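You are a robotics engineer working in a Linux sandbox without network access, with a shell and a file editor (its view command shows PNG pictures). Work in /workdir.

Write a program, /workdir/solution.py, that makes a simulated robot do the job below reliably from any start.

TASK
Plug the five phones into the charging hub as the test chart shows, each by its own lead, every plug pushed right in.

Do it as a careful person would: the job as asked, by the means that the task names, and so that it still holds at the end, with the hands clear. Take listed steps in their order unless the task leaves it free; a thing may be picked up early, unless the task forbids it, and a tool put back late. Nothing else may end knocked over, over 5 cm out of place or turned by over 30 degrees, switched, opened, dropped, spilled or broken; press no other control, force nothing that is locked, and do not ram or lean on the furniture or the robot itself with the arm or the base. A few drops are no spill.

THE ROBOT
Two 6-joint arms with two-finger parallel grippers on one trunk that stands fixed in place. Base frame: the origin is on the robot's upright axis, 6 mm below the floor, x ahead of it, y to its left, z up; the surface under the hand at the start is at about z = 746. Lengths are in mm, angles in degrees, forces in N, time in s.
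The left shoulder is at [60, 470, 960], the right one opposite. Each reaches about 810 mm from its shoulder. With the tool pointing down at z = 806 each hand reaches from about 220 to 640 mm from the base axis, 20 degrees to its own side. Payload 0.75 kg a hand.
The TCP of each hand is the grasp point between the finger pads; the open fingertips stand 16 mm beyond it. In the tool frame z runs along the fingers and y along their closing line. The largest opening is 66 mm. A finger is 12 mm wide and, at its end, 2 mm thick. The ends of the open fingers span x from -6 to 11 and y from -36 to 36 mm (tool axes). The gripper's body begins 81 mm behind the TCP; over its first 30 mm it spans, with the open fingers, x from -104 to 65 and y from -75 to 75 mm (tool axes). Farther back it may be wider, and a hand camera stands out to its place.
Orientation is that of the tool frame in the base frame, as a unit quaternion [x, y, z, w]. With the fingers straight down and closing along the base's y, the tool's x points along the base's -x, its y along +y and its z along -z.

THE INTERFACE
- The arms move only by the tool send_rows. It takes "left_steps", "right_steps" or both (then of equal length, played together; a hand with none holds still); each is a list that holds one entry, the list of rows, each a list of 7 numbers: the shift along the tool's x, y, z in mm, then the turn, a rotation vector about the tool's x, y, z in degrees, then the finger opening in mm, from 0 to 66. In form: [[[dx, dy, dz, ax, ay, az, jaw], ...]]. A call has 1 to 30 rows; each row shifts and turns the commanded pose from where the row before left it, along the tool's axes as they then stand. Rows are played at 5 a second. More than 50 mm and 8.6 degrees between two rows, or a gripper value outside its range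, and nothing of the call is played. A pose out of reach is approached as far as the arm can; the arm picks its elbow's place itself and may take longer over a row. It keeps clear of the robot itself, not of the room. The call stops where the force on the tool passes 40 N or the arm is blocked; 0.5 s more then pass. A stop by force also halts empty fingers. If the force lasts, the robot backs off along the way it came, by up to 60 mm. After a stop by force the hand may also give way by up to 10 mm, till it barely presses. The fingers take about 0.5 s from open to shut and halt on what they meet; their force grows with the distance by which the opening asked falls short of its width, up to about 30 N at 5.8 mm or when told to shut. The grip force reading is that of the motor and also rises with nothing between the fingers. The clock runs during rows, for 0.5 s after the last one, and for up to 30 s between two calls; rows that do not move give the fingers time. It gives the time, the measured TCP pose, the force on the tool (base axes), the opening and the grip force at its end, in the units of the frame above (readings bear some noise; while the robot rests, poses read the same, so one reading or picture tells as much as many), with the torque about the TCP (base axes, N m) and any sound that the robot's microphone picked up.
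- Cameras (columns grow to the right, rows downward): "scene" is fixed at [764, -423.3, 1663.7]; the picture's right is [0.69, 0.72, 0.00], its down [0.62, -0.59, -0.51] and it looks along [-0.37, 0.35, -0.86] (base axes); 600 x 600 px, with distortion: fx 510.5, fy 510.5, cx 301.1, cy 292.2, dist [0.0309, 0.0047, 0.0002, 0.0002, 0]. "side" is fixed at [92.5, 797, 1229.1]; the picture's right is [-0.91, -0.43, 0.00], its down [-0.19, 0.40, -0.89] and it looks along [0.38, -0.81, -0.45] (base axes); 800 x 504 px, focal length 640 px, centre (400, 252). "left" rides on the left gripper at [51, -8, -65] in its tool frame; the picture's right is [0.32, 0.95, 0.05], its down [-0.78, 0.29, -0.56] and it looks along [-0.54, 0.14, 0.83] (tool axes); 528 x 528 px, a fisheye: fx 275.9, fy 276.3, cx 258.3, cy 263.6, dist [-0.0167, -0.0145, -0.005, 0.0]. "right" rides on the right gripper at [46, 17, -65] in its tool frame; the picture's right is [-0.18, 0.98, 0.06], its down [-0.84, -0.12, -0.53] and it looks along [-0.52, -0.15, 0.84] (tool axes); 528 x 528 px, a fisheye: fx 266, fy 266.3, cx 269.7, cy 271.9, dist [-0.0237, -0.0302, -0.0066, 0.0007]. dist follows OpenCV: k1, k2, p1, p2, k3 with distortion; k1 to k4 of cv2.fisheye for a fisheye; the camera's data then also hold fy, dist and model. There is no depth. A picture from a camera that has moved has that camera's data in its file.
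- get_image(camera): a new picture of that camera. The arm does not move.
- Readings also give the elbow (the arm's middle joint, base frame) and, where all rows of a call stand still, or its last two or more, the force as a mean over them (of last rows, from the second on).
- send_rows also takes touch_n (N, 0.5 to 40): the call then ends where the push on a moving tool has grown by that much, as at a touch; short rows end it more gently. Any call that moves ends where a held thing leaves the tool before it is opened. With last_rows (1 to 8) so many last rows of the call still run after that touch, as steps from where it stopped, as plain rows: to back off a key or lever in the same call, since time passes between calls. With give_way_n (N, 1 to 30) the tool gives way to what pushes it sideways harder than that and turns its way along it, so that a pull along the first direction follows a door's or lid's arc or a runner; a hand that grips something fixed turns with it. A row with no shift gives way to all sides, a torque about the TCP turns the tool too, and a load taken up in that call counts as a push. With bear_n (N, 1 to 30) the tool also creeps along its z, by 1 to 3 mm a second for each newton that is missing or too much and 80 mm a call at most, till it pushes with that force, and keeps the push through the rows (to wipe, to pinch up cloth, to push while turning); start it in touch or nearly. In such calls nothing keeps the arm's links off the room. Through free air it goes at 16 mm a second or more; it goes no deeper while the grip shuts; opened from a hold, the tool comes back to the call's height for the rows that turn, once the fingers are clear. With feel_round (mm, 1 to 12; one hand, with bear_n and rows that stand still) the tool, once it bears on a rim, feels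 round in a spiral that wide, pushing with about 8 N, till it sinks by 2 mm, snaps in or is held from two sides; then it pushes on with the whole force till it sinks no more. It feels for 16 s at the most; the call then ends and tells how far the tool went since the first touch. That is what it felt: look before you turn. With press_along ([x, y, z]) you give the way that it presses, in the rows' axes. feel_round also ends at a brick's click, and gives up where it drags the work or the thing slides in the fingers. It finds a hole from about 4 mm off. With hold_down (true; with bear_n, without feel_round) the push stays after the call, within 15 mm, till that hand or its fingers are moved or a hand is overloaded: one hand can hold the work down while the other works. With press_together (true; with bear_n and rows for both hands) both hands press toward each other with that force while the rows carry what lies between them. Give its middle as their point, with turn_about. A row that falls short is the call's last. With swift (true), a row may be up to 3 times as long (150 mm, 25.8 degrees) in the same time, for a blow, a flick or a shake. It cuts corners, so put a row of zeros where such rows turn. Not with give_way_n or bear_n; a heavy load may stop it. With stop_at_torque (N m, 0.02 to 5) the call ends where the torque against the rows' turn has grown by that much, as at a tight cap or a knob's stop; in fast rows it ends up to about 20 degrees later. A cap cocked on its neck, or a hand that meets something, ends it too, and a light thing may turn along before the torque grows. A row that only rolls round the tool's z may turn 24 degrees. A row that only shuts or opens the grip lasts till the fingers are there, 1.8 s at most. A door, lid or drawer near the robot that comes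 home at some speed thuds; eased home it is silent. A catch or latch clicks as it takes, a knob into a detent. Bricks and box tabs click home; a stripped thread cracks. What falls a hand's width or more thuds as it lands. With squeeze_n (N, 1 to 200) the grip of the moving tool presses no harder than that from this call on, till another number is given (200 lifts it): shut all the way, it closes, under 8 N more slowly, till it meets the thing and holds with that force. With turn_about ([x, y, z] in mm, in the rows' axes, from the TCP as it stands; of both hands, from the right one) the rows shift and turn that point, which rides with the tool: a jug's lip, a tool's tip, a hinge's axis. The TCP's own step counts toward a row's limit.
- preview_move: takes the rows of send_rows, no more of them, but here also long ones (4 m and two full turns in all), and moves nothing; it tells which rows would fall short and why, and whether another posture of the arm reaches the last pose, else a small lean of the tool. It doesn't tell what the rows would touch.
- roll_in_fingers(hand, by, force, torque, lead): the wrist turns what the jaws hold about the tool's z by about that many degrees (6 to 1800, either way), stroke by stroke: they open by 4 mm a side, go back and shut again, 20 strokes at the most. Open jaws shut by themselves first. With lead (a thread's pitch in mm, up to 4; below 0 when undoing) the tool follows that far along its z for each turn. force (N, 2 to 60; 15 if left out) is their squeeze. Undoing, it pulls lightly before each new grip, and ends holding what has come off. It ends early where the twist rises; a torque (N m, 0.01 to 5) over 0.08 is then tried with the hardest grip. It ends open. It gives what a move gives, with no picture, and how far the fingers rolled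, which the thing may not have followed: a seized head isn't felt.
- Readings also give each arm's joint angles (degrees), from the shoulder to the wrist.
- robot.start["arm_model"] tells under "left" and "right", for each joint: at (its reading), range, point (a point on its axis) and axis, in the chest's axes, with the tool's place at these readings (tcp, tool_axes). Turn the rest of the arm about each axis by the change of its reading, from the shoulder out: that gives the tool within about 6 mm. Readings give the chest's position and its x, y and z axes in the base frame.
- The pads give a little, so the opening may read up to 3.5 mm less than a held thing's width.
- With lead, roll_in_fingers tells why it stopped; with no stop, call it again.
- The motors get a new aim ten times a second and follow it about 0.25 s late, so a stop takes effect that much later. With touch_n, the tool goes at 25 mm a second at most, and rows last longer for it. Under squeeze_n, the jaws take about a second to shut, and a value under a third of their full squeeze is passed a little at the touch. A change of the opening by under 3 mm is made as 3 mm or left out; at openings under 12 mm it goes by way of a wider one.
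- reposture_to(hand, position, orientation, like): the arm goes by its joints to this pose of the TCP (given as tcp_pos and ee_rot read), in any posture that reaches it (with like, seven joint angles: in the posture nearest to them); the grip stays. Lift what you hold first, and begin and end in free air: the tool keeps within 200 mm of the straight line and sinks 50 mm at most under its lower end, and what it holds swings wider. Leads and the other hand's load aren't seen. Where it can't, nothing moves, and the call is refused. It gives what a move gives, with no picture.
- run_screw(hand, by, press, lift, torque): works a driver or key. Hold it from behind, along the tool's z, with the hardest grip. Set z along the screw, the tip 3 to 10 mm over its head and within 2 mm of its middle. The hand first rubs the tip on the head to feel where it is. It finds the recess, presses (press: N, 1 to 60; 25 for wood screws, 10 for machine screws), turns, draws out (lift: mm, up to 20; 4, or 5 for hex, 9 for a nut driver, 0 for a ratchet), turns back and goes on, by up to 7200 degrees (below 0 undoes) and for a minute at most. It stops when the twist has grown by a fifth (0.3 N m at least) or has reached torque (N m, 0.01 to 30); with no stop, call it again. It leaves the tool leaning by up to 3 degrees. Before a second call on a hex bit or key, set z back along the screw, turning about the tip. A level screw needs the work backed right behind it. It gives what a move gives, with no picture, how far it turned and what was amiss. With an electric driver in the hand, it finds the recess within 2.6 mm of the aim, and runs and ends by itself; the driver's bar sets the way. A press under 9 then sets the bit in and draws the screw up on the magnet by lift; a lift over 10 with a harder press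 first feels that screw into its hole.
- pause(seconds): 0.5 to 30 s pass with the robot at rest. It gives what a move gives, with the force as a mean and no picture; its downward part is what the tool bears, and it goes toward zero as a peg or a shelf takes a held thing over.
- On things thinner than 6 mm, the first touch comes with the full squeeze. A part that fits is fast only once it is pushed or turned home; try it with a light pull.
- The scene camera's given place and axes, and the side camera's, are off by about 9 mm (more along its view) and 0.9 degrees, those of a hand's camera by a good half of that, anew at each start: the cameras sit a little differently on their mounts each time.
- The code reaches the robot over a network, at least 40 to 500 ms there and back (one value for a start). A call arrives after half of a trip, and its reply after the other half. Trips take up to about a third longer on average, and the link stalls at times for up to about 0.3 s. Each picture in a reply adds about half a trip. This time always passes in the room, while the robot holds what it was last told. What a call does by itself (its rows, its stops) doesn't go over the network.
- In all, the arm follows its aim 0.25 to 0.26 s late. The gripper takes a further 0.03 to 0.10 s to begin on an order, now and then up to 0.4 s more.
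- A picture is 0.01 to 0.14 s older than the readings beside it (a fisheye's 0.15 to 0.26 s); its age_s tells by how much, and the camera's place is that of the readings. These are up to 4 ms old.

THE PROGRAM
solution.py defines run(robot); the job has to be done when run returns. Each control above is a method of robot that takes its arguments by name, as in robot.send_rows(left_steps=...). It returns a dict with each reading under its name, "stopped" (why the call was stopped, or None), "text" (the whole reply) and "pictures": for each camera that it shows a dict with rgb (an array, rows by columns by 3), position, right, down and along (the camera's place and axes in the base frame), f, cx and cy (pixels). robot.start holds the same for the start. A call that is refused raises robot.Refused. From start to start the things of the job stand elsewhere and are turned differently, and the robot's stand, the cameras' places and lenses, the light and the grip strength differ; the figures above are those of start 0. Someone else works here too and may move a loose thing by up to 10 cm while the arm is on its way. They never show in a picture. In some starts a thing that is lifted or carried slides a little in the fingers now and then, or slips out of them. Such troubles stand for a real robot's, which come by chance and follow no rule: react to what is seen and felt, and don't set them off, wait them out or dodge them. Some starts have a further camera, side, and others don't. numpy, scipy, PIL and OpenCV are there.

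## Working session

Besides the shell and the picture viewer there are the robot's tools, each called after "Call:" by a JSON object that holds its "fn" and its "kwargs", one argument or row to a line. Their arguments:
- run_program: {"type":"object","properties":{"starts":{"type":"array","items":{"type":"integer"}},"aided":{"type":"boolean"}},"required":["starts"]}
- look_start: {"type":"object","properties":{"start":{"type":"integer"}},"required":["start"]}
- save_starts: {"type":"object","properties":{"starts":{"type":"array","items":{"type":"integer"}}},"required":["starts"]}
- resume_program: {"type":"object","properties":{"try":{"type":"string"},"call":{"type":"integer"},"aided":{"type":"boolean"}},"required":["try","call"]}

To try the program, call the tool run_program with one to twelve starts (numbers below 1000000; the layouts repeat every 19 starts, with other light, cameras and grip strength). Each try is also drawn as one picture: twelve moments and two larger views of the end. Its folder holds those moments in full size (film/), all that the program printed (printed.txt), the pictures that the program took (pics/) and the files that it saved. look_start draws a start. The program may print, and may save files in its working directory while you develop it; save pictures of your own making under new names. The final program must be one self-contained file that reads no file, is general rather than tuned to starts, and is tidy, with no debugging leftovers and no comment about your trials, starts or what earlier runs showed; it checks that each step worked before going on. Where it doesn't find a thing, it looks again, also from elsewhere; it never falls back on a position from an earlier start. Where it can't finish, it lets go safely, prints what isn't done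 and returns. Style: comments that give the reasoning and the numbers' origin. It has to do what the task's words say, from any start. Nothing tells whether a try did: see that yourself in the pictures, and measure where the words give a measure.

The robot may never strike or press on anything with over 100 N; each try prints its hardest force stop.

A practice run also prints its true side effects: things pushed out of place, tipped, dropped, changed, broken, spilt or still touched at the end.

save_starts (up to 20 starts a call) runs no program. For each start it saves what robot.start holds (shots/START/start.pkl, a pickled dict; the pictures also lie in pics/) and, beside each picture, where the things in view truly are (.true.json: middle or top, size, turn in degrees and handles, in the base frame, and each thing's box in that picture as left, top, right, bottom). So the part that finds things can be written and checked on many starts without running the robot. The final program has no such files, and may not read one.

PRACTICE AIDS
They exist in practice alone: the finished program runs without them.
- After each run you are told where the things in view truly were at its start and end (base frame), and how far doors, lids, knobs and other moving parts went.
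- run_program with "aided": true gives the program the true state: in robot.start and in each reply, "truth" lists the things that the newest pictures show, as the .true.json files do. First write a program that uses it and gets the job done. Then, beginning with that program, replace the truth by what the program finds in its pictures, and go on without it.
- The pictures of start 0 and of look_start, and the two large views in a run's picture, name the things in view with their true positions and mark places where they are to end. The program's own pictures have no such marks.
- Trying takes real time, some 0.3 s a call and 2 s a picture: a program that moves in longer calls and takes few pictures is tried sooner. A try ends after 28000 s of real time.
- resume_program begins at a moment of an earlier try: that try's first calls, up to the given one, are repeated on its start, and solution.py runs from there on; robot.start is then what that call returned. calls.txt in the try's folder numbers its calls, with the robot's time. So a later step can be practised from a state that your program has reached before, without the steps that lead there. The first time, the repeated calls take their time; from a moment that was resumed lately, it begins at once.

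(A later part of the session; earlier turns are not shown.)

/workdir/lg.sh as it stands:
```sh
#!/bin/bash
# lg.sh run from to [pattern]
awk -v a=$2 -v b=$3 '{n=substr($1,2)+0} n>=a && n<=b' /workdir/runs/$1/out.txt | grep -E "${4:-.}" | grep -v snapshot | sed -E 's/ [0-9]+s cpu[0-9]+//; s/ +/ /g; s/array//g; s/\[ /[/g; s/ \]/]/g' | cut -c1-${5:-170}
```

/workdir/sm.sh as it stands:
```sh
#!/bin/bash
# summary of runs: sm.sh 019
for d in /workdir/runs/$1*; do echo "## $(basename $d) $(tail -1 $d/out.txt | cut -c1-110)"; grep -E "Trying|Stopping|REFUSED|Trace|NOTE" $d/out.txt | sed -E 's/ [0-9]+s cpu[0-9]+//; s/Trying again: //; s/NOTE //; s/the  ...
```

Call:
{"fn": "run_program", "kwargs": {
  "starts": [57,48,52,44,55,56,58,59,60,61,62,63]
}}

```text
start 57: the program ran to its end; ended at 978 s after 466 calls; force stops 0; side effects: none; picture: runs/035_start57/film.png
truly, at the start (base frame, mm): red test lead middle [470.0, 300.0, 749.0]; wide red plug middle [592.0, 390.0, 750.0], turned -76.0 degrees; slim red plug middle [546.0, 339.0, 750.0], turned -24.0 degrees; white test lead middle [299.0, 282.0, 751.0]; wide white plug middle [404.0, 209.0, 750.0], turned -137.0 degrees; slim white plug middle [379.0, 200.0, 750.0], turned -152.0 degrees; blue test lead middle [403.0, -213.0, 749.0]; wide blue plug middle [539.0, -276.0, 750.0], turned -122.0 degrees; slim blue plug middle [429.0, -325.0, 750.0], turned -165.0 degrees; yellow test lead middle [343.0, 326.0, 749.0]; wide yellow plug middle [398.0, 385.0, 750.0], turned -91.0 degrees; slim yellow plug middle [464.0, 407.0, 750.0], turned -70.0 degrees; grey test lead middle [608.0, -371.0, 748.0]; pink phone middle [553.0, 121.0, 813.0], turned -84.0 degrees; black phone middle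 [562.0, 40.0, 813.0], turned -84.0 degrees; green phone middle [570.0, -40.0, 813.0], turned -84.0 degrees
truly, at the end (base frame, mm): red test lead middle [340.0, 48.0, 768.0]; wide red plug middle [414.0, 47.0, 769.0], turned -85.0 degrees; slim red plug middle [483.0, 32.0, 812.0], turned -84.0 degrees; white test lead middle [344.0, 57.0, 771.0]; wide white plug middle [420.0, -4.0, 769.0], turned -85.0 degrees; slim white plug middle [474.0, 112.0, 812.0], turned -83.0 degrees; blue test lead middle [377.0, -89.0, 765.0]; wide blue plug middle [425.0, -55.0, 769.0], turned -84.0 degrees; slim blue plug middle [500.0, -129.0, 812.0], turned 96.0 degrees; yellow test lead middle [352.0, -39.0, 774.0]; wide yellow plug middle [430.0, -106.0, 769.0], turned -85.0 degrees; slim yellow plug middle [491.0, -49.0, 812.0], turned 97.0 degrees; grey test lead middle [373.0, -240.0, 768.0]; wide grey plug middle [436.0, -157.0, 769.0], turned -85.0 degrees; slim grey plug middle [508.0, -209.0, 812.0], turned -84.0 degrees; orange phone middle [587.0, -200.0, 813.0], turned -84.0 degrees

start 48: the program ran to its end; ended at 846 s after 427 calls; force stops 0; side effects: none; picture: runs/035_start48/film.png
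truly, at the start (base frame, mm): red test lead middle [511.0, 338.0, 740.0]; wide red plug middle [599.0, 396.0, 743.0], turned -66.0 degrees; slim red plug middle [659.0, 350.0, 742.0], turned -66.0 degrees; white test lead middle [319.0, 300.0, 742.0]; wide white plug middle [390.0, 254.0, 743.0], turned -92.0 degrees; slim white plug middle [417.0, 207.0, 742.0], turned -142.0 degrees; blue test lead middle [365.0, -265.0, 741.0]; wide blue plug middle [470.0, -191.0, 743.0], turned -64.0 degrees; slim blue plug middle [487.0, -230.0, 742.0], turned -65.0 degrees; yellow test lead middle [286.0, 574.0, 740.0]; wide yellow plug middle [390.0, 551.0, 743.0], turned -152.0 degrees; slim yellow plug middle [363.0, 454.0, 742.0], turned -172.0 degrees; grey test lead middle [427.0, -307.0, 741.0]; wide grey plug middle [555.0, -313.0, 743.0], turned -102.0 degrees; slim grey plug middle [545.0, -354.0, 742.0], turned -102.0 degrees; pink phone middle [585.0, 233.0, 806.0], turned -85.0 degrees
truly, at the end (base frame, mm): red test lead middle [371.0, 122.0, 763.0]; wide red plug middle [442.0, 164.0, 763.0], turned -85.0 degrees; slim red plug middle [512.0, 142.0, 806.0], turned -85.0 degrees; white test lead middle [379.0, 150.0, 755.0]; wide white plug middle [447.0, 109.0, 763.0], turned -86.0 degrees; slim white plug middle [503.0, 225.0, 806.0], turned -85.0 degrees; blue test lead middle [395.0, -41.0, 754.0]; wide blue plug middle [452.0, 52.0, 763.0], turned -83.0 degrees; slim blue plug middle [527.0, -24.0, 806.0], turned -85.0 degrees; yellow test lead middle [396.0, -17.0, 759.0]; wide yellow plug middle [458.0, -3.0, 763.0], turned -85.0 degrees; slim yellow plug middle [519.0, 59.0, 806.0], turned -84.0 degrees; grey test lead middle [440.0, -68.0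, 763.0]; wide grey plug middle [463.0, -59.0, 763.0], turned -84.0 degrees; slim grey plug middle [535.0, -106.0, 807.0], turned -85.0 degrees; pink phone middle [585.0, 233.0, 806.0], turned -85.0 degrees

start 52: the program ran to its end; ended at 1097 s after 524 calls; force stops 0; side effects: none; picture: runs/035_start52/film.png
truly, at the start (base frame, mm): red test lead middle [353.0, 317.0, 733.0]; wide red plug middle [485.0, 335.0, 734.0], turned -64.0 degrees; slim red plug middle [445.0, 349.0, 734.0], turned -124.0 degrees; white test lead middle [331.0, 202.0, 732.0]; wide white plug middle [459.0, 213.0, 734.0], turned -106.0 degrees; slim white plug middle [435.0, 116.0, 734.0], turned -132.0 degrees; blue test lead middle [346.0, -319.0, 732.0]; wide blue plug middle [502.0, -343.0, 734.0], turned -109.0 degrees; slim blue plug middle [405.0, -332.0, 734.0], turned -53.0 degrees; yellow test lead middle [484.0, 253.0, 733.0]; wide yellow plug middle [640.0, 281.0, 734.0], turned -84.0 degrees; slim yellow plug middle [554.0, 250.0, 734.0], turned -61.0 degrees; grey test lead middle [341.0, -475.0, 733.0]; wide grey plug middle [437.0, -387.0, 734.0], turned -40.0 degrees; slim grey plug middle [451.0, -441.0, 734.0], turned -71.0 degrees; purple phone middle [547.0, -138.0, 798.0], turned -91.0 degrees
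truly, at the end (base frame, mm): red test lead middle [327.0, 13.0, 755.0]; wide red plug middle [405.0, 50.0, 753.0], turned -92.0 degrees; slim red plug middle [469.0, 31.0, 798.0], turned -92.0 degrees; white test lead middle [338.0, 92.0, 753.0]; wide white plug middle [404.0, -1.0, 753.0], turned -93.0 degrees; slim white plug middle [470.0, 113.0, 798.0], turned -90.0 degrees; blue test lead middle [349.0, -136.0, 755.0]; wide blue plug middle [404.0, -52.0, 753.0], turned -91.0 degrees; slim blue plug middle [465.0, -137.0, 798.0], turned -91.0 degrees; yellow test lead middle [327.0, -65.0, 752.0]; wide yellow plug middle [402.0, -103.0, 753.0], turned -92.0 degrees; slim yellow plug middle [467.0, -53.0, 798.0], turned -91.0 degrees; grey test lead middle [324.0, -214.0, 752.0]; wide grey plug middle [402.0, -154.0, 752.0], turned -91.0 degrees; slim grey plug middle [464.0, -220.0, 798.0], turned -91.0 degrees; orange phone middle [546.0, -222.0, 798.0], turned -91.0 degrees

start 44: the program ran to its end; ended at 965 s after 477 calls; force stops 0; side effects: none; picture: runs/035_start44/film.png
truly, at the start (base frame, mm): red test lead middle [490.0, 285.0, 751.0]; wide red plug middle [620.0, 304.0, 752.0], turned -83.0 degrees; slim red plug middle [606.0, 231.0, 751.0], turned -105.0 degrees; white test lead middle [432.0, 259.0, 750.0]; wide white plug middle [550.0, 179.0, 752.0], turned -165.0 degrees; slim white plug middle [463.0, 172.0, 751.0], turned -80.0 degrees; blue test lead middle [440.0, -311.0, 752.0]; wide blue plug middle [522.0, -330.0, 752.0], turned -151.0 degrees; slim blue plug middle [569.0, -346.0, 751.0], turned -147.0 degrees; yellow test lead middle [647.0, 413.0, 750.0]; wide yellow plug middle [756.0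, 394.0, 752.0], turned -142.0 degrees; slim yellow plug middle [737.0, 290.0, 751.0], turned -130.0 degrees; grey test lead middle [427.0, -479.0, 750.0]; wide grey plug middle [509.0, -446.0, 752.0], turned -96.0 degrees; slim grey plug middle [580.0, -477.0, 751.0], turned -77.0 degrees; purple phone middle [569.0, -169.0, 815.0], turned -94.0 degrees
truly, at the end (base frame, mm): red test lead middle [356.0, -2.0, 767.0]; wide red plug middle [435.0, 32.0, 772.0], turned -95.0 degrees; slim red plug middle [500.0, 1.0, 815.0], turned -94.0 degrees; white test lead middle [371.0, 76.0, 773.0]; wide white plug middle [431.0, -22.0, 772.0], turned -94.0 degrees; slim white plug middle [506.0, 83.0, 815.0], turned -93.0 degrees; blue test lead middle [385.0, -97.0, 768.0]; wide blue plug middle [427.0, -77.0, 772.0], turned -93.0 degrees; slim blue plug middle [488.0, -163.0, 815.0], turned -94.0 degrees; yellow test lead middle [359.0, -70.0, 777.0]; wide yellow plug middle [423.0, -130.0, 772.0], turned -95.0 degrees; slim yellow plug middle [494.0, -81.0, 815.0], turned -94.0 degrees; grey test lead middle [336.0, -234.0, 771.0]; wide grey plug middle [420.0, -185.0, 772.0], turned -94.0 degrees; slim grey plug middle [482.0, -245.0, 815.0], turned -93.0 degrees; orange phone middle [563.0, -251.0, 815.0], turned -94.0 degrees

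start 55: the program ran to its end; ended at 748 s after 383 calls; force stops 0; side effects: none; picture: runs/035_start55/film.png
truly, at the start (base frame, mm): red test lead middle [322.0, 250.0, 749.0]; wide red plug middle [406.0, 328.0, 751.0], turned -29.0 degrees; slim red plug middle [448.0, 296.0, 750.0], turned -49.0 degrees; white test lead middle [292.0, 170.0, 749.0]; wide white plug middle [399.0, 221.0, 751.0], turned -86.0 degrees; slim white plug middle [428.0, 174.0, 750.0], turned -94.0 degrees; blue test lead middle [323.0, -175.0, 749.0]; wide blue plug middle [423.0, -225.0, 751.0], turned -130.0 degrees; slim blue plug middle [408.0, -292.0, 750.0], turned -142.0 degrees; yellow test lead middle [472.0, 425.0, 749.0]; wide yellow plug middle [585.0, 478.0, 751.0], turned -76.0 degrees; slim yellow plug middle [608.0, 409.0, 750.0], turned -67.0 degrees; grey test lead middle [516.0, -340.0, 749.0]; wide grey plug middle [630.0, -314.0, 751.0], turned -95.0 degrees; slim grey plug middle [652.0, -339.0, 750.0], turned -85.0 degrees; purple phone middle [546.0, -100.0, 817.0], turned -89.0 degrees
truly, at the end (base frame, mm): red test lead middle [313.0, 70.0, 772.0]; wide red plug middle [395.0, 95.0, 771.0], turned -89.0 degrees; slim red plug middle [460.0, 70.0, 817.0], turned -89.0 degrees; white test lead middle [326.0, 126.0, 771.0]; wide white plug middle [396.0, 40.0, 771.0], turned -90.0 degrees; slim white plug middle [459.0, 156.0, 816.0], turned -89.0 degrees; blue test lead middle [317.0, -92.0, 770.0]; wide blue plug middle [396.0, -17.0, 771.0], turned -89.0 degrees; slim blue plug middle [462.0, -101.0, 816.0], turned -89.0 degrees; yellow test lead middle [320.0, -30.0, 771.0]; wide yellow plug middle [397.0,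 -72.0, 771.0], turned -89.0 degrees; slim yellow plug middle [461.0, -16.0, 817.0], turned -89.0 degrees; grey test lead middle [327.0, -209.0, 770.0]; wide grey plug middle [398.0, -128.0, 772.0], turned -89.0 degrees; slim grey plug middle [463.0, -188.0, 816.0], turned -89.0 degrees; orange phone middle [548.0, -186.0, 817.0], turned -89.0 degrees

start 56: the program ran to its end; ended at 923 s after 447 calls; force stops 0; side effects: none; picture: runs/035_start56/film.png
truly, at the start (base frame, mm): red test lead middle [326.0, 397.0, 739.0]; wide red plug middle [435.0, 370.0, 741.0], turned -149.0 degrees; slim red plug middle [438.0, 320.0, 741.0], turned -114.0 degrees; white test lead middle [435.0, 235.0, 739.0]; wide white plug middle [536.0, 272.0, 741.0], turned -115.0 degrees; slim white plug middle [579.0, 202.0, 741.0], turned -95.0 degrees; blue test lead middle [258.0, -253.0, 740.0]; wide blue plug middle [315.0, -124.0, 741.0], turned -41.0 degrees; slim blue plug middle [366.0, -195.0, 741.0], turned -34.0 degrees; yellow test lead middle [572.0, 311.0, 739.0]; wide yellow plug middle [670.0, 316.0, 741.0], turned -39.0 degrees; slim yellow plug middle [659.0, 210.0, 741.0], turned -96.0 degrees; grey test lead middle [276.0, -341.0, 740.0]; wide grey plug middle [414.0, -356.0, 741.0], turned -49.0 degrees; slim grey plug middle [331.0, -370.0, 741.0], turned -37.0 degrees; purple phone middle [533.0, -132.0, 807.0], turned -96.0 degrees
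truly, at the end (base frame, mm): red test lead middle [330.0, 24.0, 763.0]; wide red plug middle [406.0, 78.0, 761.0], turned -97.0 degrees; slim red plug middle [467.0, 48.0, 807.0], turned -96.0 degrees; white test lead middle [340.0, 119.0, 762.0]; wide white plug middle [400.0, 23.0, 761.0], turned -96.0 degrees; slim white plug middle [475.0, 133.0, 807.0], turned -96.0 degrees; blue test lead middle [313.0, -102.0, 753.0]; wide blue plug middle [394.0, -31.0, 761.0], turned -96.0 degrees; slim blue plug middle [449.0, -123.0, 807.0], turned -96.0 degrees; yellow test lead middle [352.0, 3.0, 764.0]; wide yellow plug middle [389.0, -85.0, 761.0], turned -96.0 degrees; slim yellow plug middle [457.0, -38.0, 807.0], turned -95.0 degrees; grey test lead middle [324.0, -158.0, 759.0]; wide grey plug middle [383.0, -140.0, 762.0], turned -96.0 degrees; slim grey plug middle [440.0, -208.0, 807.0], turned -97.0 degrees; orange phone middle [525.0, -217.0, 807.0], turned -96.0 degrees

start 58: the program ran to its end; ended at 881 s after 446 calls; force stops 0; side effects: none; picture: runs/035_start58/film.png
truly, at the start (base frame, mm): red test lead middle [501.0, 209.0, 739.0]; wide red plug middle [635.0, 270.0, 741.0], turned -66.0 degrees; slim red plug middle [604.0, 221.0, 740.0], turned -65.0 degrees; white test lead middle [332.0, 171.0, 739.0]; wide white plug middle [398.0, 252.0, 741.0], turned -61.0 degrees; slim white plug middle [453.0, 251.0, 740.0], turned -53.0 degrees; blue test lead middle [292.0, -272.0, 739.0]; wide blue plug middle [438.0, -244.0, 741.0], turned -84.0 degrees; slim blue plug middle [385.0, -302.0, 740.0], turned -66.0 degrees; yellow test lead middle [403.0, 383.0, 739.0]; wide yellow plug middle [476.0, 403.0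, 741.0], turned -116.0 degrees; slim yellow plug middle [560.0, 391.0, 740.0], turned -78.0 degrees; grey test lead middle [358.0, -452.0, 739.0]; wide grey plug middle [471.0, -381.0, 741.0], turned -79.0 degrees; slim grey plug middle [486.0, -469.0, 740.0], turned -99.0 degrees; purple phone middle [570.0, -131.0, 807.0], turned -94.0 degrees
truly, at the end (base frame, mm): red test lead middle [365.0, 102.0, 763.0]; wide red plug middle [435.0, 77.0, 761.0], turned -94.0 degrees; slim red plug middle [498.0, 46.0, 806.0], turned -94.0 degrees; white test lead middle [368.0, 110.0, 763.0]; wide white plug middle [431.0, 21.0, 761.0], turned -94.0 degrees; slim white plug middle [504.0, 132.0, 806.0], turned -94.0 degrees; blue test lead middle [343.0, -108.0, 760.0]; wide blue plug middle [427.0, -35.0, 761.0], turned -94.0 degrees; slim blue plug middle [486.0, -125.0, 806.0], turned -94.0 degrees; yellow test lead middle [349.0, -66.0, 759.0]; wide yellow plug middle [423.0, -91.0, 761.0], turned -94.0 degrees; slim yellow plug middle [492.0, -40.0, 806.0], turned -94.0 degrees; grey test lead middle [341.0, -216.0, 761.0]; wide grey plug middle [419.0, -146.0, 761.0], turned -94.0 degrees; slim grey plug middle [480.0, -211.0, 807.0], turned -94.0 degrees; orange phone middle [564.0, -217.0, 807.0], turned -94.0 degrees

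start 59: the program ran to its end; ended at 956 s after 445 calls; force stops 0; side effects: none; picture: runs/035_start59/film.png
truly, at the start (base frame, mm): red test lead middle [473.0, 240.0, 741.0]; wide red plug middle [578.0, 315.0, 744.0], turned -64.0 degrees; slim red plug middle [595.0, 277.0, 743.0], turned -64.0 degrees; white test lead middle [301.0, 166.0, 741.0]; wide white plug middle [421.0, 215.0, 744.0], turned -83.0 degrees; slim white plug middle [432.0, 149.0, 743.0], turned -77.0 degrees; blue test lead middle [327.0, -291.0, 741.0]; wide blue plug middle [428.0, -220.0, 744.0], turned -98.0 degrees; slim blue plug middle [467.0, -333.0, 743.0], turned -100.0 degrees; yellow test lead middle [308.0, 315.0, 741.0]; wide yellow plug middle [334.0, 443.0, 744.0], turned -37.0 degrees; slim yellow plug middle [428.0, 386.0, 743.0], turned -55.0 degrees; grey test lead middle [555.0, -355.0, 741.0]; wide grey plug middle [656.0, -236.0, 744.0], turned -40.0 degrees; slim grey plug middle [643.0, -343.0, 743.0], turned -18.0 degrees; pink phone middle [546.0, 161.0, 808.0], turned -84.0 degrees
truly, at the end (base frame, mm): red test lead middle [347.0, 104.0, 761.0]; wide red plug middle [404.0, 90.0, 764.0], turned -84.0 degrees; slim red plug middle [473.0, 70.0, 807.0], turned -85.0 degrees; white test lead middle [339.0, 118.0, 756.0]; wide white plug middle [410.0, 34.0, 764.0], turned -84.0 degrees; slim white plug middle [464.0, 152.0, 807.0], turned -84.0 degrees; blue test lead middle [353.0, -116.0, 762.0]; wide blue plug middle [416.0, -22.0, 764.0], turned -83.0 degrees; slim blue plug middle [492.0, -97.0, 807.0], turned -84.0 degrees; yellow test lead middle [359.0, -87.0, 763.0]; wide yellow plug middle [422.0, -77.0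, 765.0], turned -84.0 degrees; slim yellow plug middle [482.0, -14.0, 807.0], turned -84.0 degrees; grey test lead middle [363.0, -210.0, 762.0]; wide grey plug middle [428.0, -132.0, 764.0], turned -84.0 degrees; slim grey plug middle [501.0, -181.0, 808.0], turned -84.0 degrees; pink phone middle [547.0, 161.0, 808.0], turned -84.0 degrees

start 60: the program ran to its end; ended at 979 s after 467 calls; force stops 0; side effects: none; picture: runs/035_start60/film.png
truly, at the start (base frame, mm): red test lead middle [396.0, 341.0, 747.0]; wide red plug middle [514.0, 393.0, 749.0], turned -62.0 degrees; slim red plug middle [492.0, 363.0, 747.0], turned -117.0 degrees; white test lead middle [339.0, 108.0, 746.0]; wide white plug middle [356.0, 235.0, 748.0], turned -16.0 degrees; slim white plug middle [429.0, 206.0, 747.0], turned -32.0 degrees; blue test lead middle [272.0, -235.0, 746.0]; wide blue plug middle [423.0, -219.0, 748.0], turned -75.0 degrees; slim blue plug middle [347.0, -239.0, 747.0], turned -72.0 degrees; yellow test lead middle [290.0, 521.0, 747.0]; wide yellow plug middle [407.0, 474.0, 748.0], turned -93.0 degrees; slim yellow plug middle [366.0, 431.0, 747.0], turned -154.0 degrees; grey test lead middle [440.0, -349.0, 746.0]; wide grey plug middle [554.0, -266.0, 748.0], turned -54.0 degrees; slim grey plug middle [563.0, -385.0, 747.0], turned -101.0 degrees; purple phone middle [511.0, -99.0, 808.0], turned -87.0 degrees
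truly, at the end (base frame, mm): red test lead middle [275.0, 65.0, 767.0]; wide red plug middle [353.0, 83.0, 769.0], turned -87.0 degrees; slim red plug middle [426.0, 55.0, 808.0], turned -87.0 degrees; white test lead middle [289.0, 68.0, 769.0]; wide white plug middle [356.0, 28.0, 768.0], turned -88.0 degrees; slim white plug middle [422.0, 133.0, 808.0], turned -87.0 degrees; blue test lead middle [341.0, -26.0, 763.0]; wide blue plug middle [359.0, -28.0, 768.0], turned -86.0 degrees; slim blue plug middle [434.0, -102.0, 808.0], turned -88.0 degrees; yellow test lead middle [301.0, -4.0, 766.0]; wide yellow plug middle [361.0, -83.0, 769.0], turned -87.0 degrees; slim yellow plug middle [430.0, -23.0, 808.0], turned -91.0 degrees; grey test lead middle [300.0, -211.0, 766.0]; wide grey plug middle [364.0, -138.0, 768.0], turned -87.0 degrees; slim grey plug middle [438.0, -181.0, 808.0], turned -86.0 degrees; orange phone middle [516.0, -177.0, 808.0], turned -87.0 degrees

start 61: the program ran to its end; ended at 1064 s after 481 calls; force stops 0; side effects: none; picture: runs/035_start61/film.png
truly, at the start (base frame, mm): red test lead middle [549.0, 332.0, 747.0]; wide red plug middle [686.0, 364.0, 750.0], turned -82.0 degrees; slim red plug middle [630.0, 216.0, 749.0], turned -146.0 degrees; white test lead middle [414.0, 259.0, 747.0]; wide white plug middle [558.0, 258.0, 750.0], turned -125.0 degrees; slim white plug middle [481.0, 136.0, 749.0], turned -117.0 degrees; blue test lead middle [368.0, -234.0, 747.0]; wide blue plug middle [506.0, -289.0, 750.0], turned -126.0 degrees; slim blue plug middle [442.0, -291.0, 749.0], turned -126.0 degrees; yellow test lead middle [402.0, 429.0, 747.0]; wide yellow plug middle [497.0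, 445.0, 750.0], turned -62.0 degrees; slim yellow plug middle [542.0, 422.0, 749.0], turned -102.0 degrees; grey test lead middle [529.0, -359.0, 749.0]; wide grey plug middle [642.0, -322.0, 750.0], turned -128.0 degrees; slim grey plug middle [605.0, -368.0, 749.0], turned -134.0 degrees; orange phone middle [575.0, -227.0, 815.0], turned -94.0 degrees
truly, at the end (base frame, mm): red test lead middle [377.0, 93.0, 770.0]; wide red plug middle [445.0, 66.0, 770.0], turned -94.0 degrees; slim red plug middle [509.0, 33.0, 814.0], turned -94.0 degrees; white test lead middle [378.0, 102.0, 771.0]; wide white plug middle [441.0, 10.0, 770.0], turned -95.0 degrees; slim white plug middle [515.0, 117.0, 814.0], turned -94.0 degrees; blue test lead middle [364.0, -137.0, 765.0]; wide blue plug middle [437.0, -48.0, 770.0], turned -94.0 degrees; slim blue plug middle [498.0, -137.0, 814.0], turned -94.0 degrees; yellow test lead middle [372.0, -39.0, 768.0]; wide yellow plug middle [434.0, -104.0, 770.0], turned -94.0 degrees; slim yellow plug middle [503.0, -52.0, 814.0], turned -92.0 degrees; grey test lead middle [385.0, -256.0, 770.0]; wide grey plug middle [430.0, -160.0, 770.0], turned -94.0 degrees; slim grey plug middle [492.0, -221.0, 814.0], turned -94.0 degrees; orange phone middle [576.0, -227.0, 815.0], turned -94.0 degrees

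start 62: the program ran to its end; ended at 852 s after 428 calls; force stops 0; side effects: none; picture: runs/035_start62/film.png
truly, at the start (base frame, mm): red test lead middle [531.0, 392.0, 734.0]; wide red plug middle [638.0, 346.0, 735.0], turned -87.0 degrees; slim red plug middle [654.0, 377.0, 734.0], turned -84.0 degrees; white test lead middle [422.0, 172.0, 733.0]; wide white plug middle [436.0, 306.0, 735.0], turned -1.0 degrees; slim white plug middle [497.0, 254.0, 734.0], turned -10.0 degrees; blue test lead middle [383.0, -219.0, 733.0]; wide blue plug middle [484.0, -131.0, 735.0], turned -52.0 degrees; slim blue plug middle [513.0, -259.0, 734.0], turned -109.0 degrees; yellow test lead middle [417.0, 501.0, 733.0]; wide yellow plug middle [532.0, 498.0, 735.0], turned -118.0 degrees; slim yellow plug middle [546.0, 474.0, 734.0], turned -84.0 degrees; grey test lead middle [381.0, -329.0, 733.0]; wide grey plug middle [515.0, -331.0, 735.0], turned -114.0 degrees; slim grey plug middle [475.0, -424.0, 734.0], turned -106.0 degrees; pink phone middle [594.0, 207.0, 798.0], turned -83.0 degrees
truly, at the end (base frame, mm): red test lead middle [384.0, 154.0, 756.0]; wide red plug middle [455.0, 132.0, 754.0], turned -83.0 degrees; slim red plug middle [524.0, 116.0, 798.0], turned -84.0 degrees; white test lead middle [387.0, 160.0, 752.0]; wide white plug middle [461.0, 80.0, 754.0], turned -85.0 degrees; slim white plug middle [514.0, 197.0, 797.0], turned -83.0 degrees; blue test lead middle [403.0, -62.0, 752.0]; wide blue plug middle [468.0, 26.0, 754.0], turned -83.0 degrees; slim blue plug middle [544.0, -47.0, 798.0], turned -83.0 degrees; yellow test lead middle [414.0, -43.0, 751.0]; wide yellow plug middle [474.0, -26.0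, 754.0], turned -83.0 degrees; slim yellow plug middle [534.0, 34.0, 798.0], turned -83.0 degrees; grey test lead middle [413.0, -155.0, 754.0]; wide grey plug middle [481.0, -79.0, 754.0], turned -83.0 degrees; pink phone middle [595.0, 207.0, 798.0], turned -83.0 degrees

start 63: the program ran to its end; ended at 986 s after 506 calls; force stops 0; side effects: none; picture: runs/035_start63/film.png
truly, at the start (base frame, mm): red test lead middle [490.0, 285.0, 751.0]; wide red plug middle [620.0, 304.0, 752.0], turned -83.0 degrees; slim red plug middle [606.0, 230.0, 751.0], turned -105.0 degrees; white test lead middle [432.0, 259.0, 750.0]; wide white plug middle [550.0, 179.0, 752.0], turned -165.0 degrees; slim white plug middle [463.0, 172.0, 751.0], turned -80.0 degrees; blue test lead middle [440.0, -312.0, 752.0]; wide blue plug middle [522.0, -330.0, 752.0], turned -151.0 degrees; slim blue plug middle [569.0, -346.0, 751.0], turned -147.0 degrees; yellow test lead middle [648.0, 413.0, 750.0]; wide yellow plug middle [756.0, 394.0, 752.0], turned -142.0 degrees; slim yellow plug middle [737.0, 290.0, 751.0], turned -130.0 degrees; grey test lead middle [427.0, -479.0, 750.0]; wide grey plug middle [509.0, -446.0, 752.0], turned -96.0 degrees; slim grey plug middle [580.0, -477.0, 751.0], turned -77.0 degrees; purple phone middle [569.0, -169.0, 815.0], turned -94.0 degrees
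truly, at the end (base frame, mm): red test lead middle [362.0, -13.0, 769.0]; wide red plug middle [435.0, 32.0, 772.0], turned -94.0 degrees; slim red plug middle [500.0, 0.0, 815.0], turned -94.0 degrees; white test lead middle [372.0, 76.0, 772.0]; wide white plug middle [431.0, -23.0, 771.0], turned -94.0 degrees; slim white plug middle [506.0, 83.0, 815.0], turned -94.0 degrees; blue test lead middle [372.0, -110.0, 768.0]; wide blue plug middle [427.0, -77.0, 772.0], turned -93.0 degrees; slim blue plug middle [488.0, -163.0, 815.0], turned -94.0 degrees; yellow test lead middle [364.0, -62.0, 769.0]; wide yellow plug middle [423.0, -130.0, 773.0], turned -95.0 degrees; slim yellow plug middle [493.0, -81.0, 815.0], turned -94.0 degrees; grey test lead middle [336.0, -233.0, 771.0]; wide grey plug middle [419.0, -185.0, 772.0], turned -94.0 degrees; slim grey plug middle [482.0, -246.0, 815.0], turned -94.0 degrees; orange phone middle [563.0, -251.0, 815.0], turned -94.0 degrees
```

```bash
cd /workdir && cp -r src src_035 && ./sm.sh 035 14; ls -la runs/035_start62 | head -30
```

```text
## 035_start44 [477 965s cpu86] All five phones are plugged in as the chart shows.
[101] crossing red over white [520.67 255.27 753.1 ]
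[101] crossing red over white [436.67 320.27 753.1 ]
[117] put down slim blue [500. -390] -25 0 1.0
[160] put down wide blue [440. -360] -50 0 1.0
[206] put down slim yellow [350. 0] 0 0 1.0
[261] put down wide yellow [320. -30] -75 0 0.97
## 035_start48 [427 846s cpu79] All five phones are plugged in as the chart shows.
[110] crossing blue over grey [395.6 -280.44 742.99]
[110] crossing grey over blue [337.6 -308.44 742.99]
[257] haul wide white [496.63 235.83 742.93] [462.67 225.64 742.93] 15 [
## 035_start52 [524 1097s cpu97] All five phones are plugged in as the chart shows.
[109] crossing yellow over white [419.75 221.19 735.15]
[241] put down slim yellow [290. -30] -75 0 1.0
[286] put down wide yellow [290. -30] -75 0 1.0
[447] check slim blue False [np.float64(1.258435679709467), np.float64(1
[474] missed slim blue [-0.71 -0.26] [6.48 -0.65 -0.38]
## 035_start55 [383 748s cpu76] All five phones are plugged in as the chart shows.
## 035_start56 [447 923s cpu84] All five phones are plugged in as the chart shows.
[105] crossing blue over grey [275.82 -296.85 741.93]
[212] put down wide yellow [320. 90] 75 0 1.0
[255] put down slim white [560. 300] 25 0 1.0
## 035_start57 [466 978s cpu81] All five phones are plugged in as the chart shows.
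[104] crossing white over yellow [284.56 268.7 751.43]
[104] crossing white over yellow [282.56 313.7 751.43]
[117] put down wide blue [500. -330] -25 0 1.0
[247] put down wide yellow [320. 0] -50 0 1.0
[292] put down slim yellow [320. 150] 75 0 1.0
## 035_start58 [446 881s cpu81] All five phones are plugged in as the chart shows.
[120] crossing white over red [417.98 221.62 741.16]
[219] put down wide yellow [350. 60] 25 0 1.0
[316] put down slim red [590. 330] 50 0 1.0
## 035_start59 [445 956s cpu83] All five phones are plugged in as the chart shows.
[99] crossing white over red [385.57 212.03 744.39]
[195] put down wide yellow [290. -60] -50 0 0.98
[198] left arm was stopped (out of reach).
[200] put down wide yellow [350. -120] -75 0 0.97
[251] put down slim white [410. 270] 25 0 1.0
## 035_start60 [467 979s cpu81] All five phones are plugged in as the chart shows.
[198] put down wide yellow [290. -120] -75 0 1.0
[216] wide yellow cannot be made out between fingers.
[218] put down wide yellow [530. -330] -25 0 0.99
[243] missed wide yellow [-0.59 0. ] [0.15 -3.9 -3.58]
[274] put down slim white [440. 240] 25 0 1.0
## 035_start61 [481 1064s cpu87] All five phones are plugged in as the chart shows.
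[119] put down wide blue [440. -360] -50 0 1.0
[189] put down slim yellow [350. 30] 0 0 1.0
[240] put down wide yellow [320. 0] -50 0 1.0
[395] put down wide grey [590. -330] 50 0 1.0
## 035_start62 [428 852s cpu83] All five phones are plugged in as the chart shows.
[193] put down wide yellow [380. 30] 25 0 0.97
[236] put down slim white [380. 270] 75 0 1.0
## 035_start63 [506 986s cpu85] All five phones are plugged in as the chart shows.
[107] crossing red over white [520.87 255.26 752.69]
[107] crossing red over white [435.87 320.26 752.69]
[119] put down slim blue [560. -420] -50 0 1.0
[167] put down wide blue [470. -360] -25 0 1.0
[217] put down slim yellow [290. -60] -75 0 1.0
[266] put down wide yellow [320. -120] -75 0 0.98
total 269812
drwxr-xr-x  4 agent agent     4096 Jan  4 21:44 .
drwxr-xr-x 91 agent agent     4096 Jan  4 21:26 ..
-rw-r--r--  1 agent agent     9244 Jan  1  1970 calls.txt
drwxr-xr-x  2 agent agent     4096 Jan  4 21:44 film
-rw-r--r--  1 agent agent  1097452 Jan  1  1970 film.png
-rw-r--r--  1 agent agent    85971 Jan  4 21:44 fits.pkl
-rw-r--r--  1 agent agent 30205988 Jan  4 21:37 log.pkl
-rw-r--r--  1 agent agent 10369336 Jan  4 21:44 log_00269.pkl
-rw-r--r--  1 agent agent    14175 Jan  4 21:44 out.txt
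drwxr-xr-x  2 agent agent    12288 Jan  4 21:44 pics
-rw-r--r--  1 agent agent        0 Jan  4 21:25 printed.txt
-rw-r--r--  1 agent agent 21270402 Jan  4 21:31 snap_105.pkl
-rw-r--r--  1 agent agent 21277557 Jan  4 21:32 snap_130.pkl
-rw-r--r--  1 agent agent 21283357 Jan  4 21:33 snap_155.pkl
-rw-r--r--  1 agent agent 21287704 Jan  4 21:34 snap_179.pkl
-rw-r--r--  1 agent agent 21295712 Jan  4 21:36 snap_223.pkl
-rw-r--r--  1 agent agent 21303168 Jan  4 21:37 snap_266.pkl
-rw-r--r--  1 agent agent 21307604 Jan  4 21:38 snap_291.pkl
-rw-r--r--  1 agent agent 21312892 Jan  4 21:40 snap_318.pkl
-rw-r--r--  1 agent agent 21317142 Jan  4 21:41 snap_344.pkl
-rw-r--r--  1 agent agent 21324040 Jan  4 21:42 snap_376.pkl
-rw-r--r--  1 agent agent 21327916 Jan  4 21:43 snap_401.pkl
-rw-r--r--  1 agent agent   121350 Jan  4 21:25 solution.py
```

```bash
cd /workdir && ./lg.sh 035_start52 438 530 "." 150 | grep -v "above\|lined" | head -70; echo; ./lg.sh 035_start59 190 204 "." 220
```

```text
[439] fit [4.07, 4.06, 4.06, 4.06] [0.01 0.59 0.46] [-2.12 2.39 -0.22]
[439] gap the wide grey plug [-0.13 -0.2 0.]
[441] fit [3.63, 3.63, 3.63, 3.62] [-1.31 1.31 0.19] [-1.28 3.28 -3.82]
[441] gap the slim blue plug [1.26 -0.94 0.]
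[443] fit [3.21, 3.21, 3.19, 3.19] [-1.54 1.32 -1.11] [-1.51 -1.47 -1.99]
[443] gap the slim blue plug [1.9 -1.36 0.]
[445] fit [3.7, 3.7, 3.7, 3.7] [-1.57 0.68 0.68] [0.37 0.67 -1.43]
[445] gap the slim blue plug [1.31 -0.44 0.]
[447] fit [3.96, 3.96, 3.96, 3.96] [-1.29 1.33 0.18] [-0.96 -4.25 -3.44]
[447] gap the slim blue plug [1.17 -0.96 0.]
[447] NOTE check the slim blue plug False [np.float64(1.258435679709467), np.float64(1.899108148668711), np.float64(1.3095161856573618), np.float64(1.
[449] fit [4.35, 4.35, 4.33, 4.35] [0.06 0.79 0.62] [-2.53 -1.31 0.16]
[449] gap the wide yellow plug [-0.22 -0.39 0.]
[451] fit [4.14, 4.14, 4.14, 4.14] [0.69 1.17 1.34] [-2.89 0.27 -0.28]
[451] gap the slim yellow plug [-1.11 -0.68 0.]
[453] fit [3.97, 3.97, 3.97, 3.97] [0.22 0.64 0.44] [-1.28 3.25 0.53]
[453] gap the wide blue plug [-0.33 -0.26 0.]
[455] fit [5.18, 5.18, 5.18, 5.18] [0.04 1.34 1.14] [-2.09 1.89 -0.8]
[455] gap the wide white plug [-0.4 -0.88 0.]
[459] fit [3.59, 3.59, 3.59, 3.59] [0.39 0.14 0.48] [2.3 -0.93 -1.02]
[459] gap the slim red plug [-0.58 -0.09 0.]
[461] fit [3.38, 3.37, 3.37, 3.37] [0.65 0.46 0.31] [1.28 -1.15 -1.09]
[461] gap the wide red plug [-0.74 -0.17 0.]
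[463] fit [4.59, 4.59, 4.59, 4.59] [-0.33 -0.39 0.57] [1.22 -1.54 0.86]
[463] gap the slim white plug [0.2 0.08 0.]
[463] ===== the slim blue plug
[469] shut [0.39 -0.61 -2.59] 11.3
[470] push 0 [5.45 -0.79 -0.22] [2.8 3.88 2.9] 11.3
[471] push 3 [5.56 -0.82 -0.2] [-3.33 1.21 0.4] 11.3
[472] push 6 [5.77 -0.84 -0.39] [-4.74 1.27 3.5] 11.3
[473] push 9 [6.02 -0.83 -0.44] [-9.76 2.04 5.5] 11.3
[474] push 12 [6.48 -0.65 -0.38] [-12.12 0.48 3.1] 11.3
[474] NOTE missed the slim blue plug [-0.71 -0.26] [6.48 -0.65 -0.38]
[476] push -4 [5.27 0.52 -0.09] [2.91 -0.32 -0.1] 11.3
[477] push -8 [4.97 0.63 -0.08] [9.09 0.34 -0.9] 11.3
[478] push -12 [4.84 0.85 -0.03] [13.9 0.37 -0.1] 11.3
[479] push -17 [3.27 1.09 -0.11] [11.91 -0.28 3.6] 11.3
[480] ROBOT: ['heard: pop']
[480] push -23 [-43.24 35.17 -7.55] [-0.17 -1.1 0.3] 11.3
[482] fit [3.56, 3.56, 3.56, 3.52] [-1.4 0.4 -0.21] [1.01 -2.62 -1.6]
[493] push 0 [-0.6 0.36 -0.24] [-5.29 -4.14 0.7] 11.3
[494] push 3 [0.35 0.66 0.13] [-7.59 -4.1 2.] 11.3
[495] push 6 [1.28 0.74 -0.43] [-11.05 -1.99 3.3] 11.3
[496] push 9 [3.11 0.12 -0.19] [-11.65 -2.21 1.2] 11.3
[497] ROBOT: ['heard: snap']
[497] push 12 [6.06 -0.13 -0.18] [-15.17 -1.4 4.6] 11.3
[498] push 15 [6.08 -0.19 -0.16] [-19.38 -4.72 2.1] 11.3
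[501] ===== check
[504] fit [3.63, 3.63, 3.63, 3.63] [0.18 0.43 0.89] [-2.28 -1.3 -0.14]
[504] gap the slim grey plug [-0.42 -0.05 0.]
[506] fit [4.3, 4.3, 4.3, 4.3] [-0.03 0.72 0.58] [-2.48 1.53 -0.14]
[506] gap the wide grey plug [-0.13 -0.32 0.]
[508] fit [3.54, 3.54, 3.54, 3.54] [0.08 0.61 0.67] [-1.05 1.45 -0.43]
[508] gap the slim blue plug [-0.25 -0.2 0.]
[510] fit [4.34, 4.34, 4.34, 4.34] [-0.06 0.8 0.69] [-2.62 0.59 0.15]
[510] gap the wide yellow plug [-0.13 -0.39 0.]
[512] fit [4.09, 4.09, 4.09, 4.09] [0.37 1.06 1.42] [-2.91 0.24 0.02]
[512] gap the slim yellow plug [-0.85 -0.56 0.]
[514] fit [4.04, 4.04, 4.04, 4.04] [0.49 0.61 0.35] [-1.9 2.06 0.43]
[514] gap the wide blue plug [-0.59 -0.23 0.]
[516] fit [5.14, 5.14, 5.14, 5.14] [0.12 1.27 1.09] [-2.25 1.51 -1.05]
[516] gap the wide white plug [-0.45 -0.81 0.]
[519] fit [3.55, 3.55, 3.55, 3.55] [0.15 0.37 0.6] [1.93 -0.2 -0.46]
[519] gap the slim red plug [-0.39 -0.17 0.]
[521] fit [3.36, 3.36, 3.36, 3.36] [0.12 0.63 0.11] [-0.24 2. 0.65]
[521] gap the wide red plug [-0.15 -0.29 0.]
[523] fit [4.55, 4.55, 4.55, 4.55] [-0.04 -0.37 0.67] [0.81 -1.07 0.96]
[523] gap the slim white plug [-0.13 0.06 0.]
[524] All five phones are plugged in as the chart shows.

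[190] above [0.42 -0.38 10.32]
[192] shut [-0.29 0.95 -0.26] 15.4
[195] NOTE put down the wide yellow plug [290. -60. 744.56] -50 0 0.98
[197] ROBOT: ["left hand out of reach, approached as far as the arm can: row 1 (row 1: the arm would meet the robot's body; short by 4.0 mm and 0.0 degrees)"]
[198] Trying again: the left arm was stopped (out of reach).
[200] NOTE put down the wide yellow plug [350. -120. 744.56] -75 0 0.97
```

View /workdir/runs/035_start62/film.png

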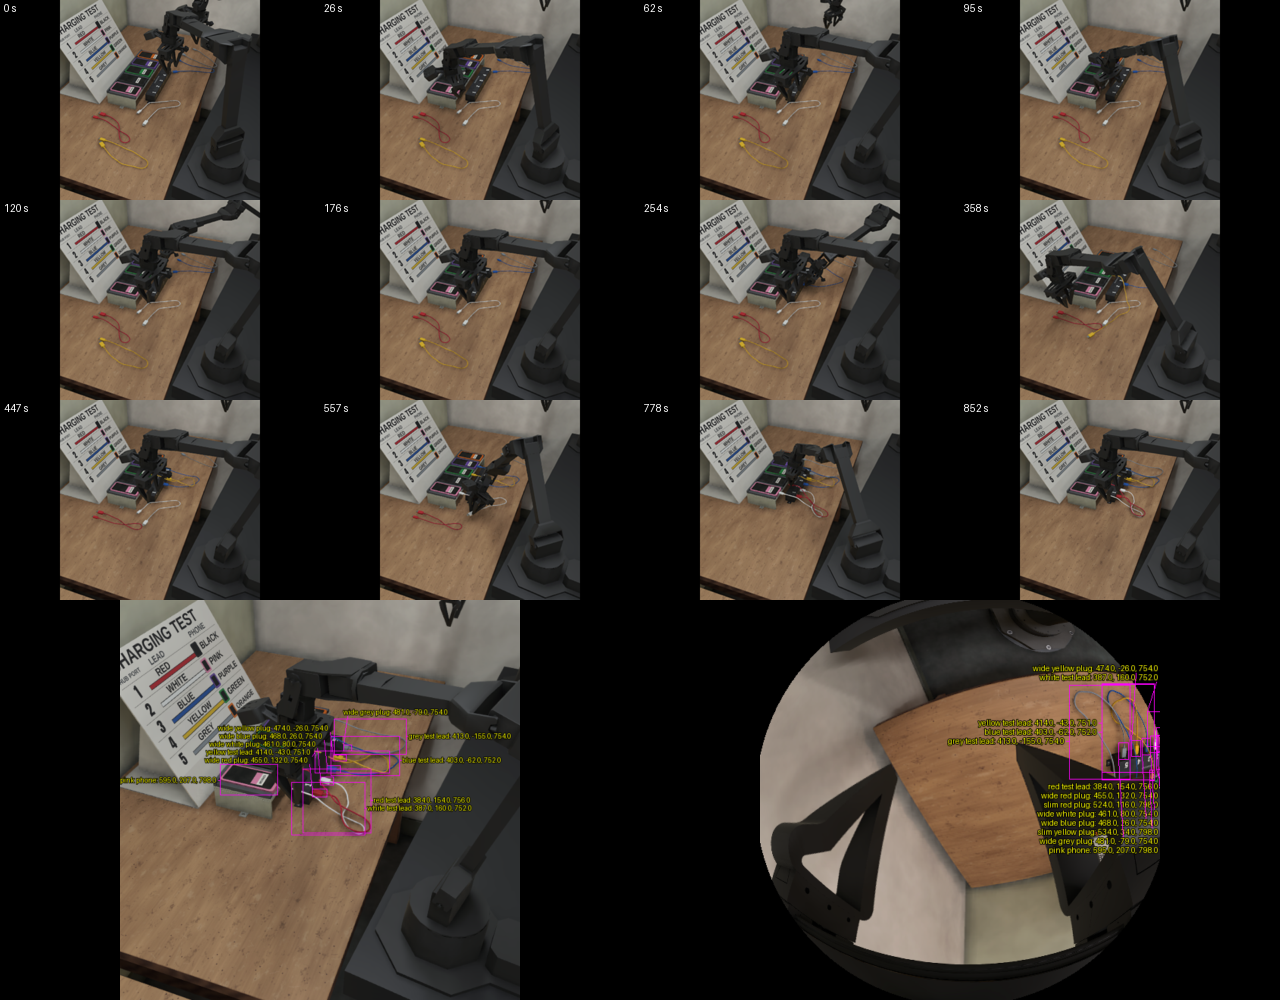

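```bash
cd /workdir && tail -8 runs/035_start62/calls.txt; ./lg.sh 035_start62 400 430 "gap|NOTE|All|Not" 120; grep -n "def park" -A22 src/60_looking.py; ls runs/035_start62/film; sed -n 1,40p dev/replay.py
```

```text
421 837.3 s get_image
422 840.9 s send_rows
423 841.0 s get_image
424 844.3 s send_rows
425 844.4 s get_image
426 847.5 s send_rows
427 847.6 s get_image
428 851.6 s send_rows
[405] gap the slim grey plug [0.21 0.09 0.]
[407] gap the wide grey plug [-0.13 0.02 0.]
[409] gap the slim blue plug [-0.18 -0.03 0.]
[411] gap the wide yellow plug [-0.11 -0.24 0.]
[415] gap the wide blue plug [0.04 0.02 0.]
[417] gap the slim yellow plug [-0.41 -0.04 0.]
[419] gap the wide white plug [1.22 -0.18 0.]
[421] gap the wide white plug [0.96 -0.42 0.]
[423] gap the slim red plug [-0.93 -0.03 0.]
[425] gap the wide red plug [0.36 -0.13 0.]
[427] gap the slim white plug [-0.11 -0.02 0.]
[428] All five phones are plugged in as the chart shows.
36:    def park(self, arm):
37-        home = np.array([330, arm.sign * 430, self.bench.z + 290])
38-        if np.linalg.norm(arm.p - home) > 30:
39-            above = np.r_[arm.p[:2], max(arm.p[2], self.bench.z + 120)]
40-            arm.follow(arm.path([above, home - 10 * UP, home], tool_axes(0, 0), step=40))
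41-
42-    def travel(self, arm, p, R, height=0.0, by=(), step=30.0, jaw=None):
43-        """Rise, cross (by way of the points `by`) and descend, as low as keeps the hand clear of the station."""
44-        for other in self.arms:
45-            if other is not arm:
46-                self.park(other)
47-        if jaw is not None:
48-            arm.jaw = float(jaw)
49-        jaw = arm.jaw or arm.width
50-        wanted = min(12.0, self.clearance(p, R, jaw) - 4, self.clearance(arm.p, arm.R, jaw) - 4)
51-        for lift in (0, 25, 50, 80, 120):
52-            top = max(arm.p[2], p[2], self.bench.z + height) + lift
53-            path = arm.path([np.r_[point[:2], top] for point in (arm.p, *by, p)] + [p], R, step)
54-            if all(self.clearance(*arm.chain.true_pose(q), jaw) > wanted for q in path):
55-                return arm.follow(path)
56-        raise Trouble(f"the {arm.side} hand has no clear way to {np.round(p)}")
57-
58-    def look_at(self, target, distance, slant, yaws, leans, arms=None):
00_0s.png
01_26s.png
02_62s.png
03_95s.png
04_120s.png
05_176s.png
06_254s.png
07_358s.png
08_447s.png
09_557s.png
10_778s.png
11_852s.png
import os
os.environ['OMP_NUM_THREADS']=os.environ['OPENBLAS_NUM_THREADS']='1'
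import pickle,glob,sys,types,cv2,numpy as np
sys.path.insert(0,'/workdir/tools')
from mont import mont
np.set_printoptions(suppress=True,linewidth=200,precision=2)
def load_src(extra=()):
    m=types.ModuleType('sol');sys.modules['sol']=m
    for f in sorted(glob.glob('/workdir/src/*.py'))+list(extra): exec(compile(open(f).read(),f,'exec'),m.__dict__)
    return m
def load_log(run):
    L=[]
    for name in sorted(glob.glob(f'/workdir/runs/{run}/log*.pkl')):
        f=open(name,'rb')
        while True:
            try:L.append(pickle.load(f))
            except Exception:break
    return L
def unpack(o):
    o=dict(o);o['pictures']={c:(dict(p,rgb=cv2.imdecode(p['png'],1)) if 'png' in p else p) for c,p in o['pictures'].items()};return o
class End(BaseException):pass
class Replay:
    class Refused(Exception):pass
    def __init__(s,run):s.L=load_log(run);s.start=s.L[0][2];s.n=0;s.truth={t['name']:t for t in s.start.get('truth') or []}
    def __getattr__(s,k):
        if k.startswith('__'):raise AttributeError(k)
        def call(**kw):
            s.n+=1
            if s.n>=len(s.L) or s.L[s.n][0]!=k:raise End(f'{s.n} {k}')
            if isinstance(s.L[s.n][2],str):raise s.Refused(s.L[s.n][2])
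            for t in s.L[s.n][2].get('truth') or []:s.truth[t['name']]=t
            return unpack(s.L[s.n][2])
        return call
def views_of(S,rob,arms,lo=0,hi=10**9):
    V=[]
    for n,(k,kw,o) in enumerate(rob.L[:hi+1]):
        if isinstance(o,str) or n==0:continue
        if 'left_tcp_pos' in o:last=o
        if k=='get_image' and kw['camera'] in('left','right') and n>=lo:
            a=arms[kw['camera']=='right'];a.take_reading(last);v=S.View(a,unpack(o)['pictures'][a.side]);v.n=n;v.truth=o.get('truth');V.append(v)
```

```bash
cd /workdir && ./lg.sh 035_start52 109 215 "=====|push|ROBOT|fit" 130 | head -60; grep -h "gap the" runs/035*/out.txt | sed -E 's/.*\[ *([-0-9.]+) .*/\1/' | sort -n | awk '{a[NR]=$1} END{print NR, a[1],a[int(NR*.05)],a[int(NR/2)],a[int(NR*.9)],a[int(NR*.95)],a[NR]}'; grep -h "heard" runs/035*/out.txt | sed -E 's/.*ROBOT//' | sort | uniq -c
```

```text
[109] ===== the wide grey plug
[121] fit [3.91, 4.02, 4.07, 3.96] [0.05 0.05 -0.36] [0.47 -0.47 -0.7]
[128] push 0 [0.56 -0.21 -0.2] [-4.62 -3.51 3.] 14.0
[129] push 3 [1.74 -0.01 -0.09] [-6.84 -2.47 1.7] 14.0
[130] push 6 [2.22 -0.17 -0.3] [-6.87 -1.37 -0.3] 14.0
[131] push 9 [3.08 -0.39 -0.33] [-11.01 0.13 -0.2] 14.0
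[132] push 12 [4.34 -0.37 -0.42] [-14.87 -1.56 2.3] 14.0
[133] push 15 [5.81 -0.16 -0.34] [-13.59 -0.43 0.6] 14.0
[134] ROBOT: ['heard: snap']
[134] push 18 [8.58 -0.78 -0.1] [-18.43 1.15 0.2] 14.0
[135] push 21 [8.68 -0.83 -0.1] [-19.03 0.94 1.3] 14.0
[138] ===== the slim grey plug
[152] fit [3.5, 3.43, 3.57, 3.44] [0.29 0.52 0.83] [-2.36 1.65 -2.]
[163] push 0 [-0.04 -0.42 -0.09] [-5.35 -2.04 0.7] 11.3
[164] push 3 [1.9 -0.32 0.07] [-8.54 -2.23 5.2] 11.3
[165] push 6 [2.34 -0.42 0.11] [-9.9 -0.16 1.1] 11.3
[166] push 9 [3.37 -0.5 -0.13] [-12.59 -0.64 3.2] 11.3
[167] ROBOT: ['heard: snap']
[167] push 12 [6.3 -0.72 0.12] [-11.74 1.49 -0.4] 11.3
[168] push 15 [6.52 -0.77 0.03] [-15.59 -0.52 0.9] 11.3
[171] ===== the slim blue plug
[183] fit [2.89, 2.88, 2.88, 2.89] [0.36 0.11 0.13] [1.11 -0.15 -2.59]
[186] push 0 [0.02 0.51 -0.08] [-4.69 -4.23 2.6] 11.1
[187] push 3 [0.95 0.53 -0.06] [-5.59 -4.05 1.2] 11.1
[188] push 6 [1.56 0.34 -0.34] [-7.64 -2.2 -0.1] 11.1
[189] push 9 [2.94 -0.29 -0.16] [-11.43 -2.61 3.1] 11.1
[190] ROBOT: ['heard: snap']
[190] push 12 [5.29 -0.93 -0.41] [-12.83 -2.64 3.6] 11.1
[191] push 15 [5.36 -1.03 -0.36] [-16.61 -3.64 1.1] 11.1
[194] ===== the wide blue plug
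[208] fit [4.05, 4.04, 4.04, 4.05] [0.18 0.31 -0.28] [-0.59 0.17 -0.94]
135 -1.33 -1.04 -0.33 0.12 0.36 1.9
      1 : ['heard: pop']
    121 : ['heard: snap']
```

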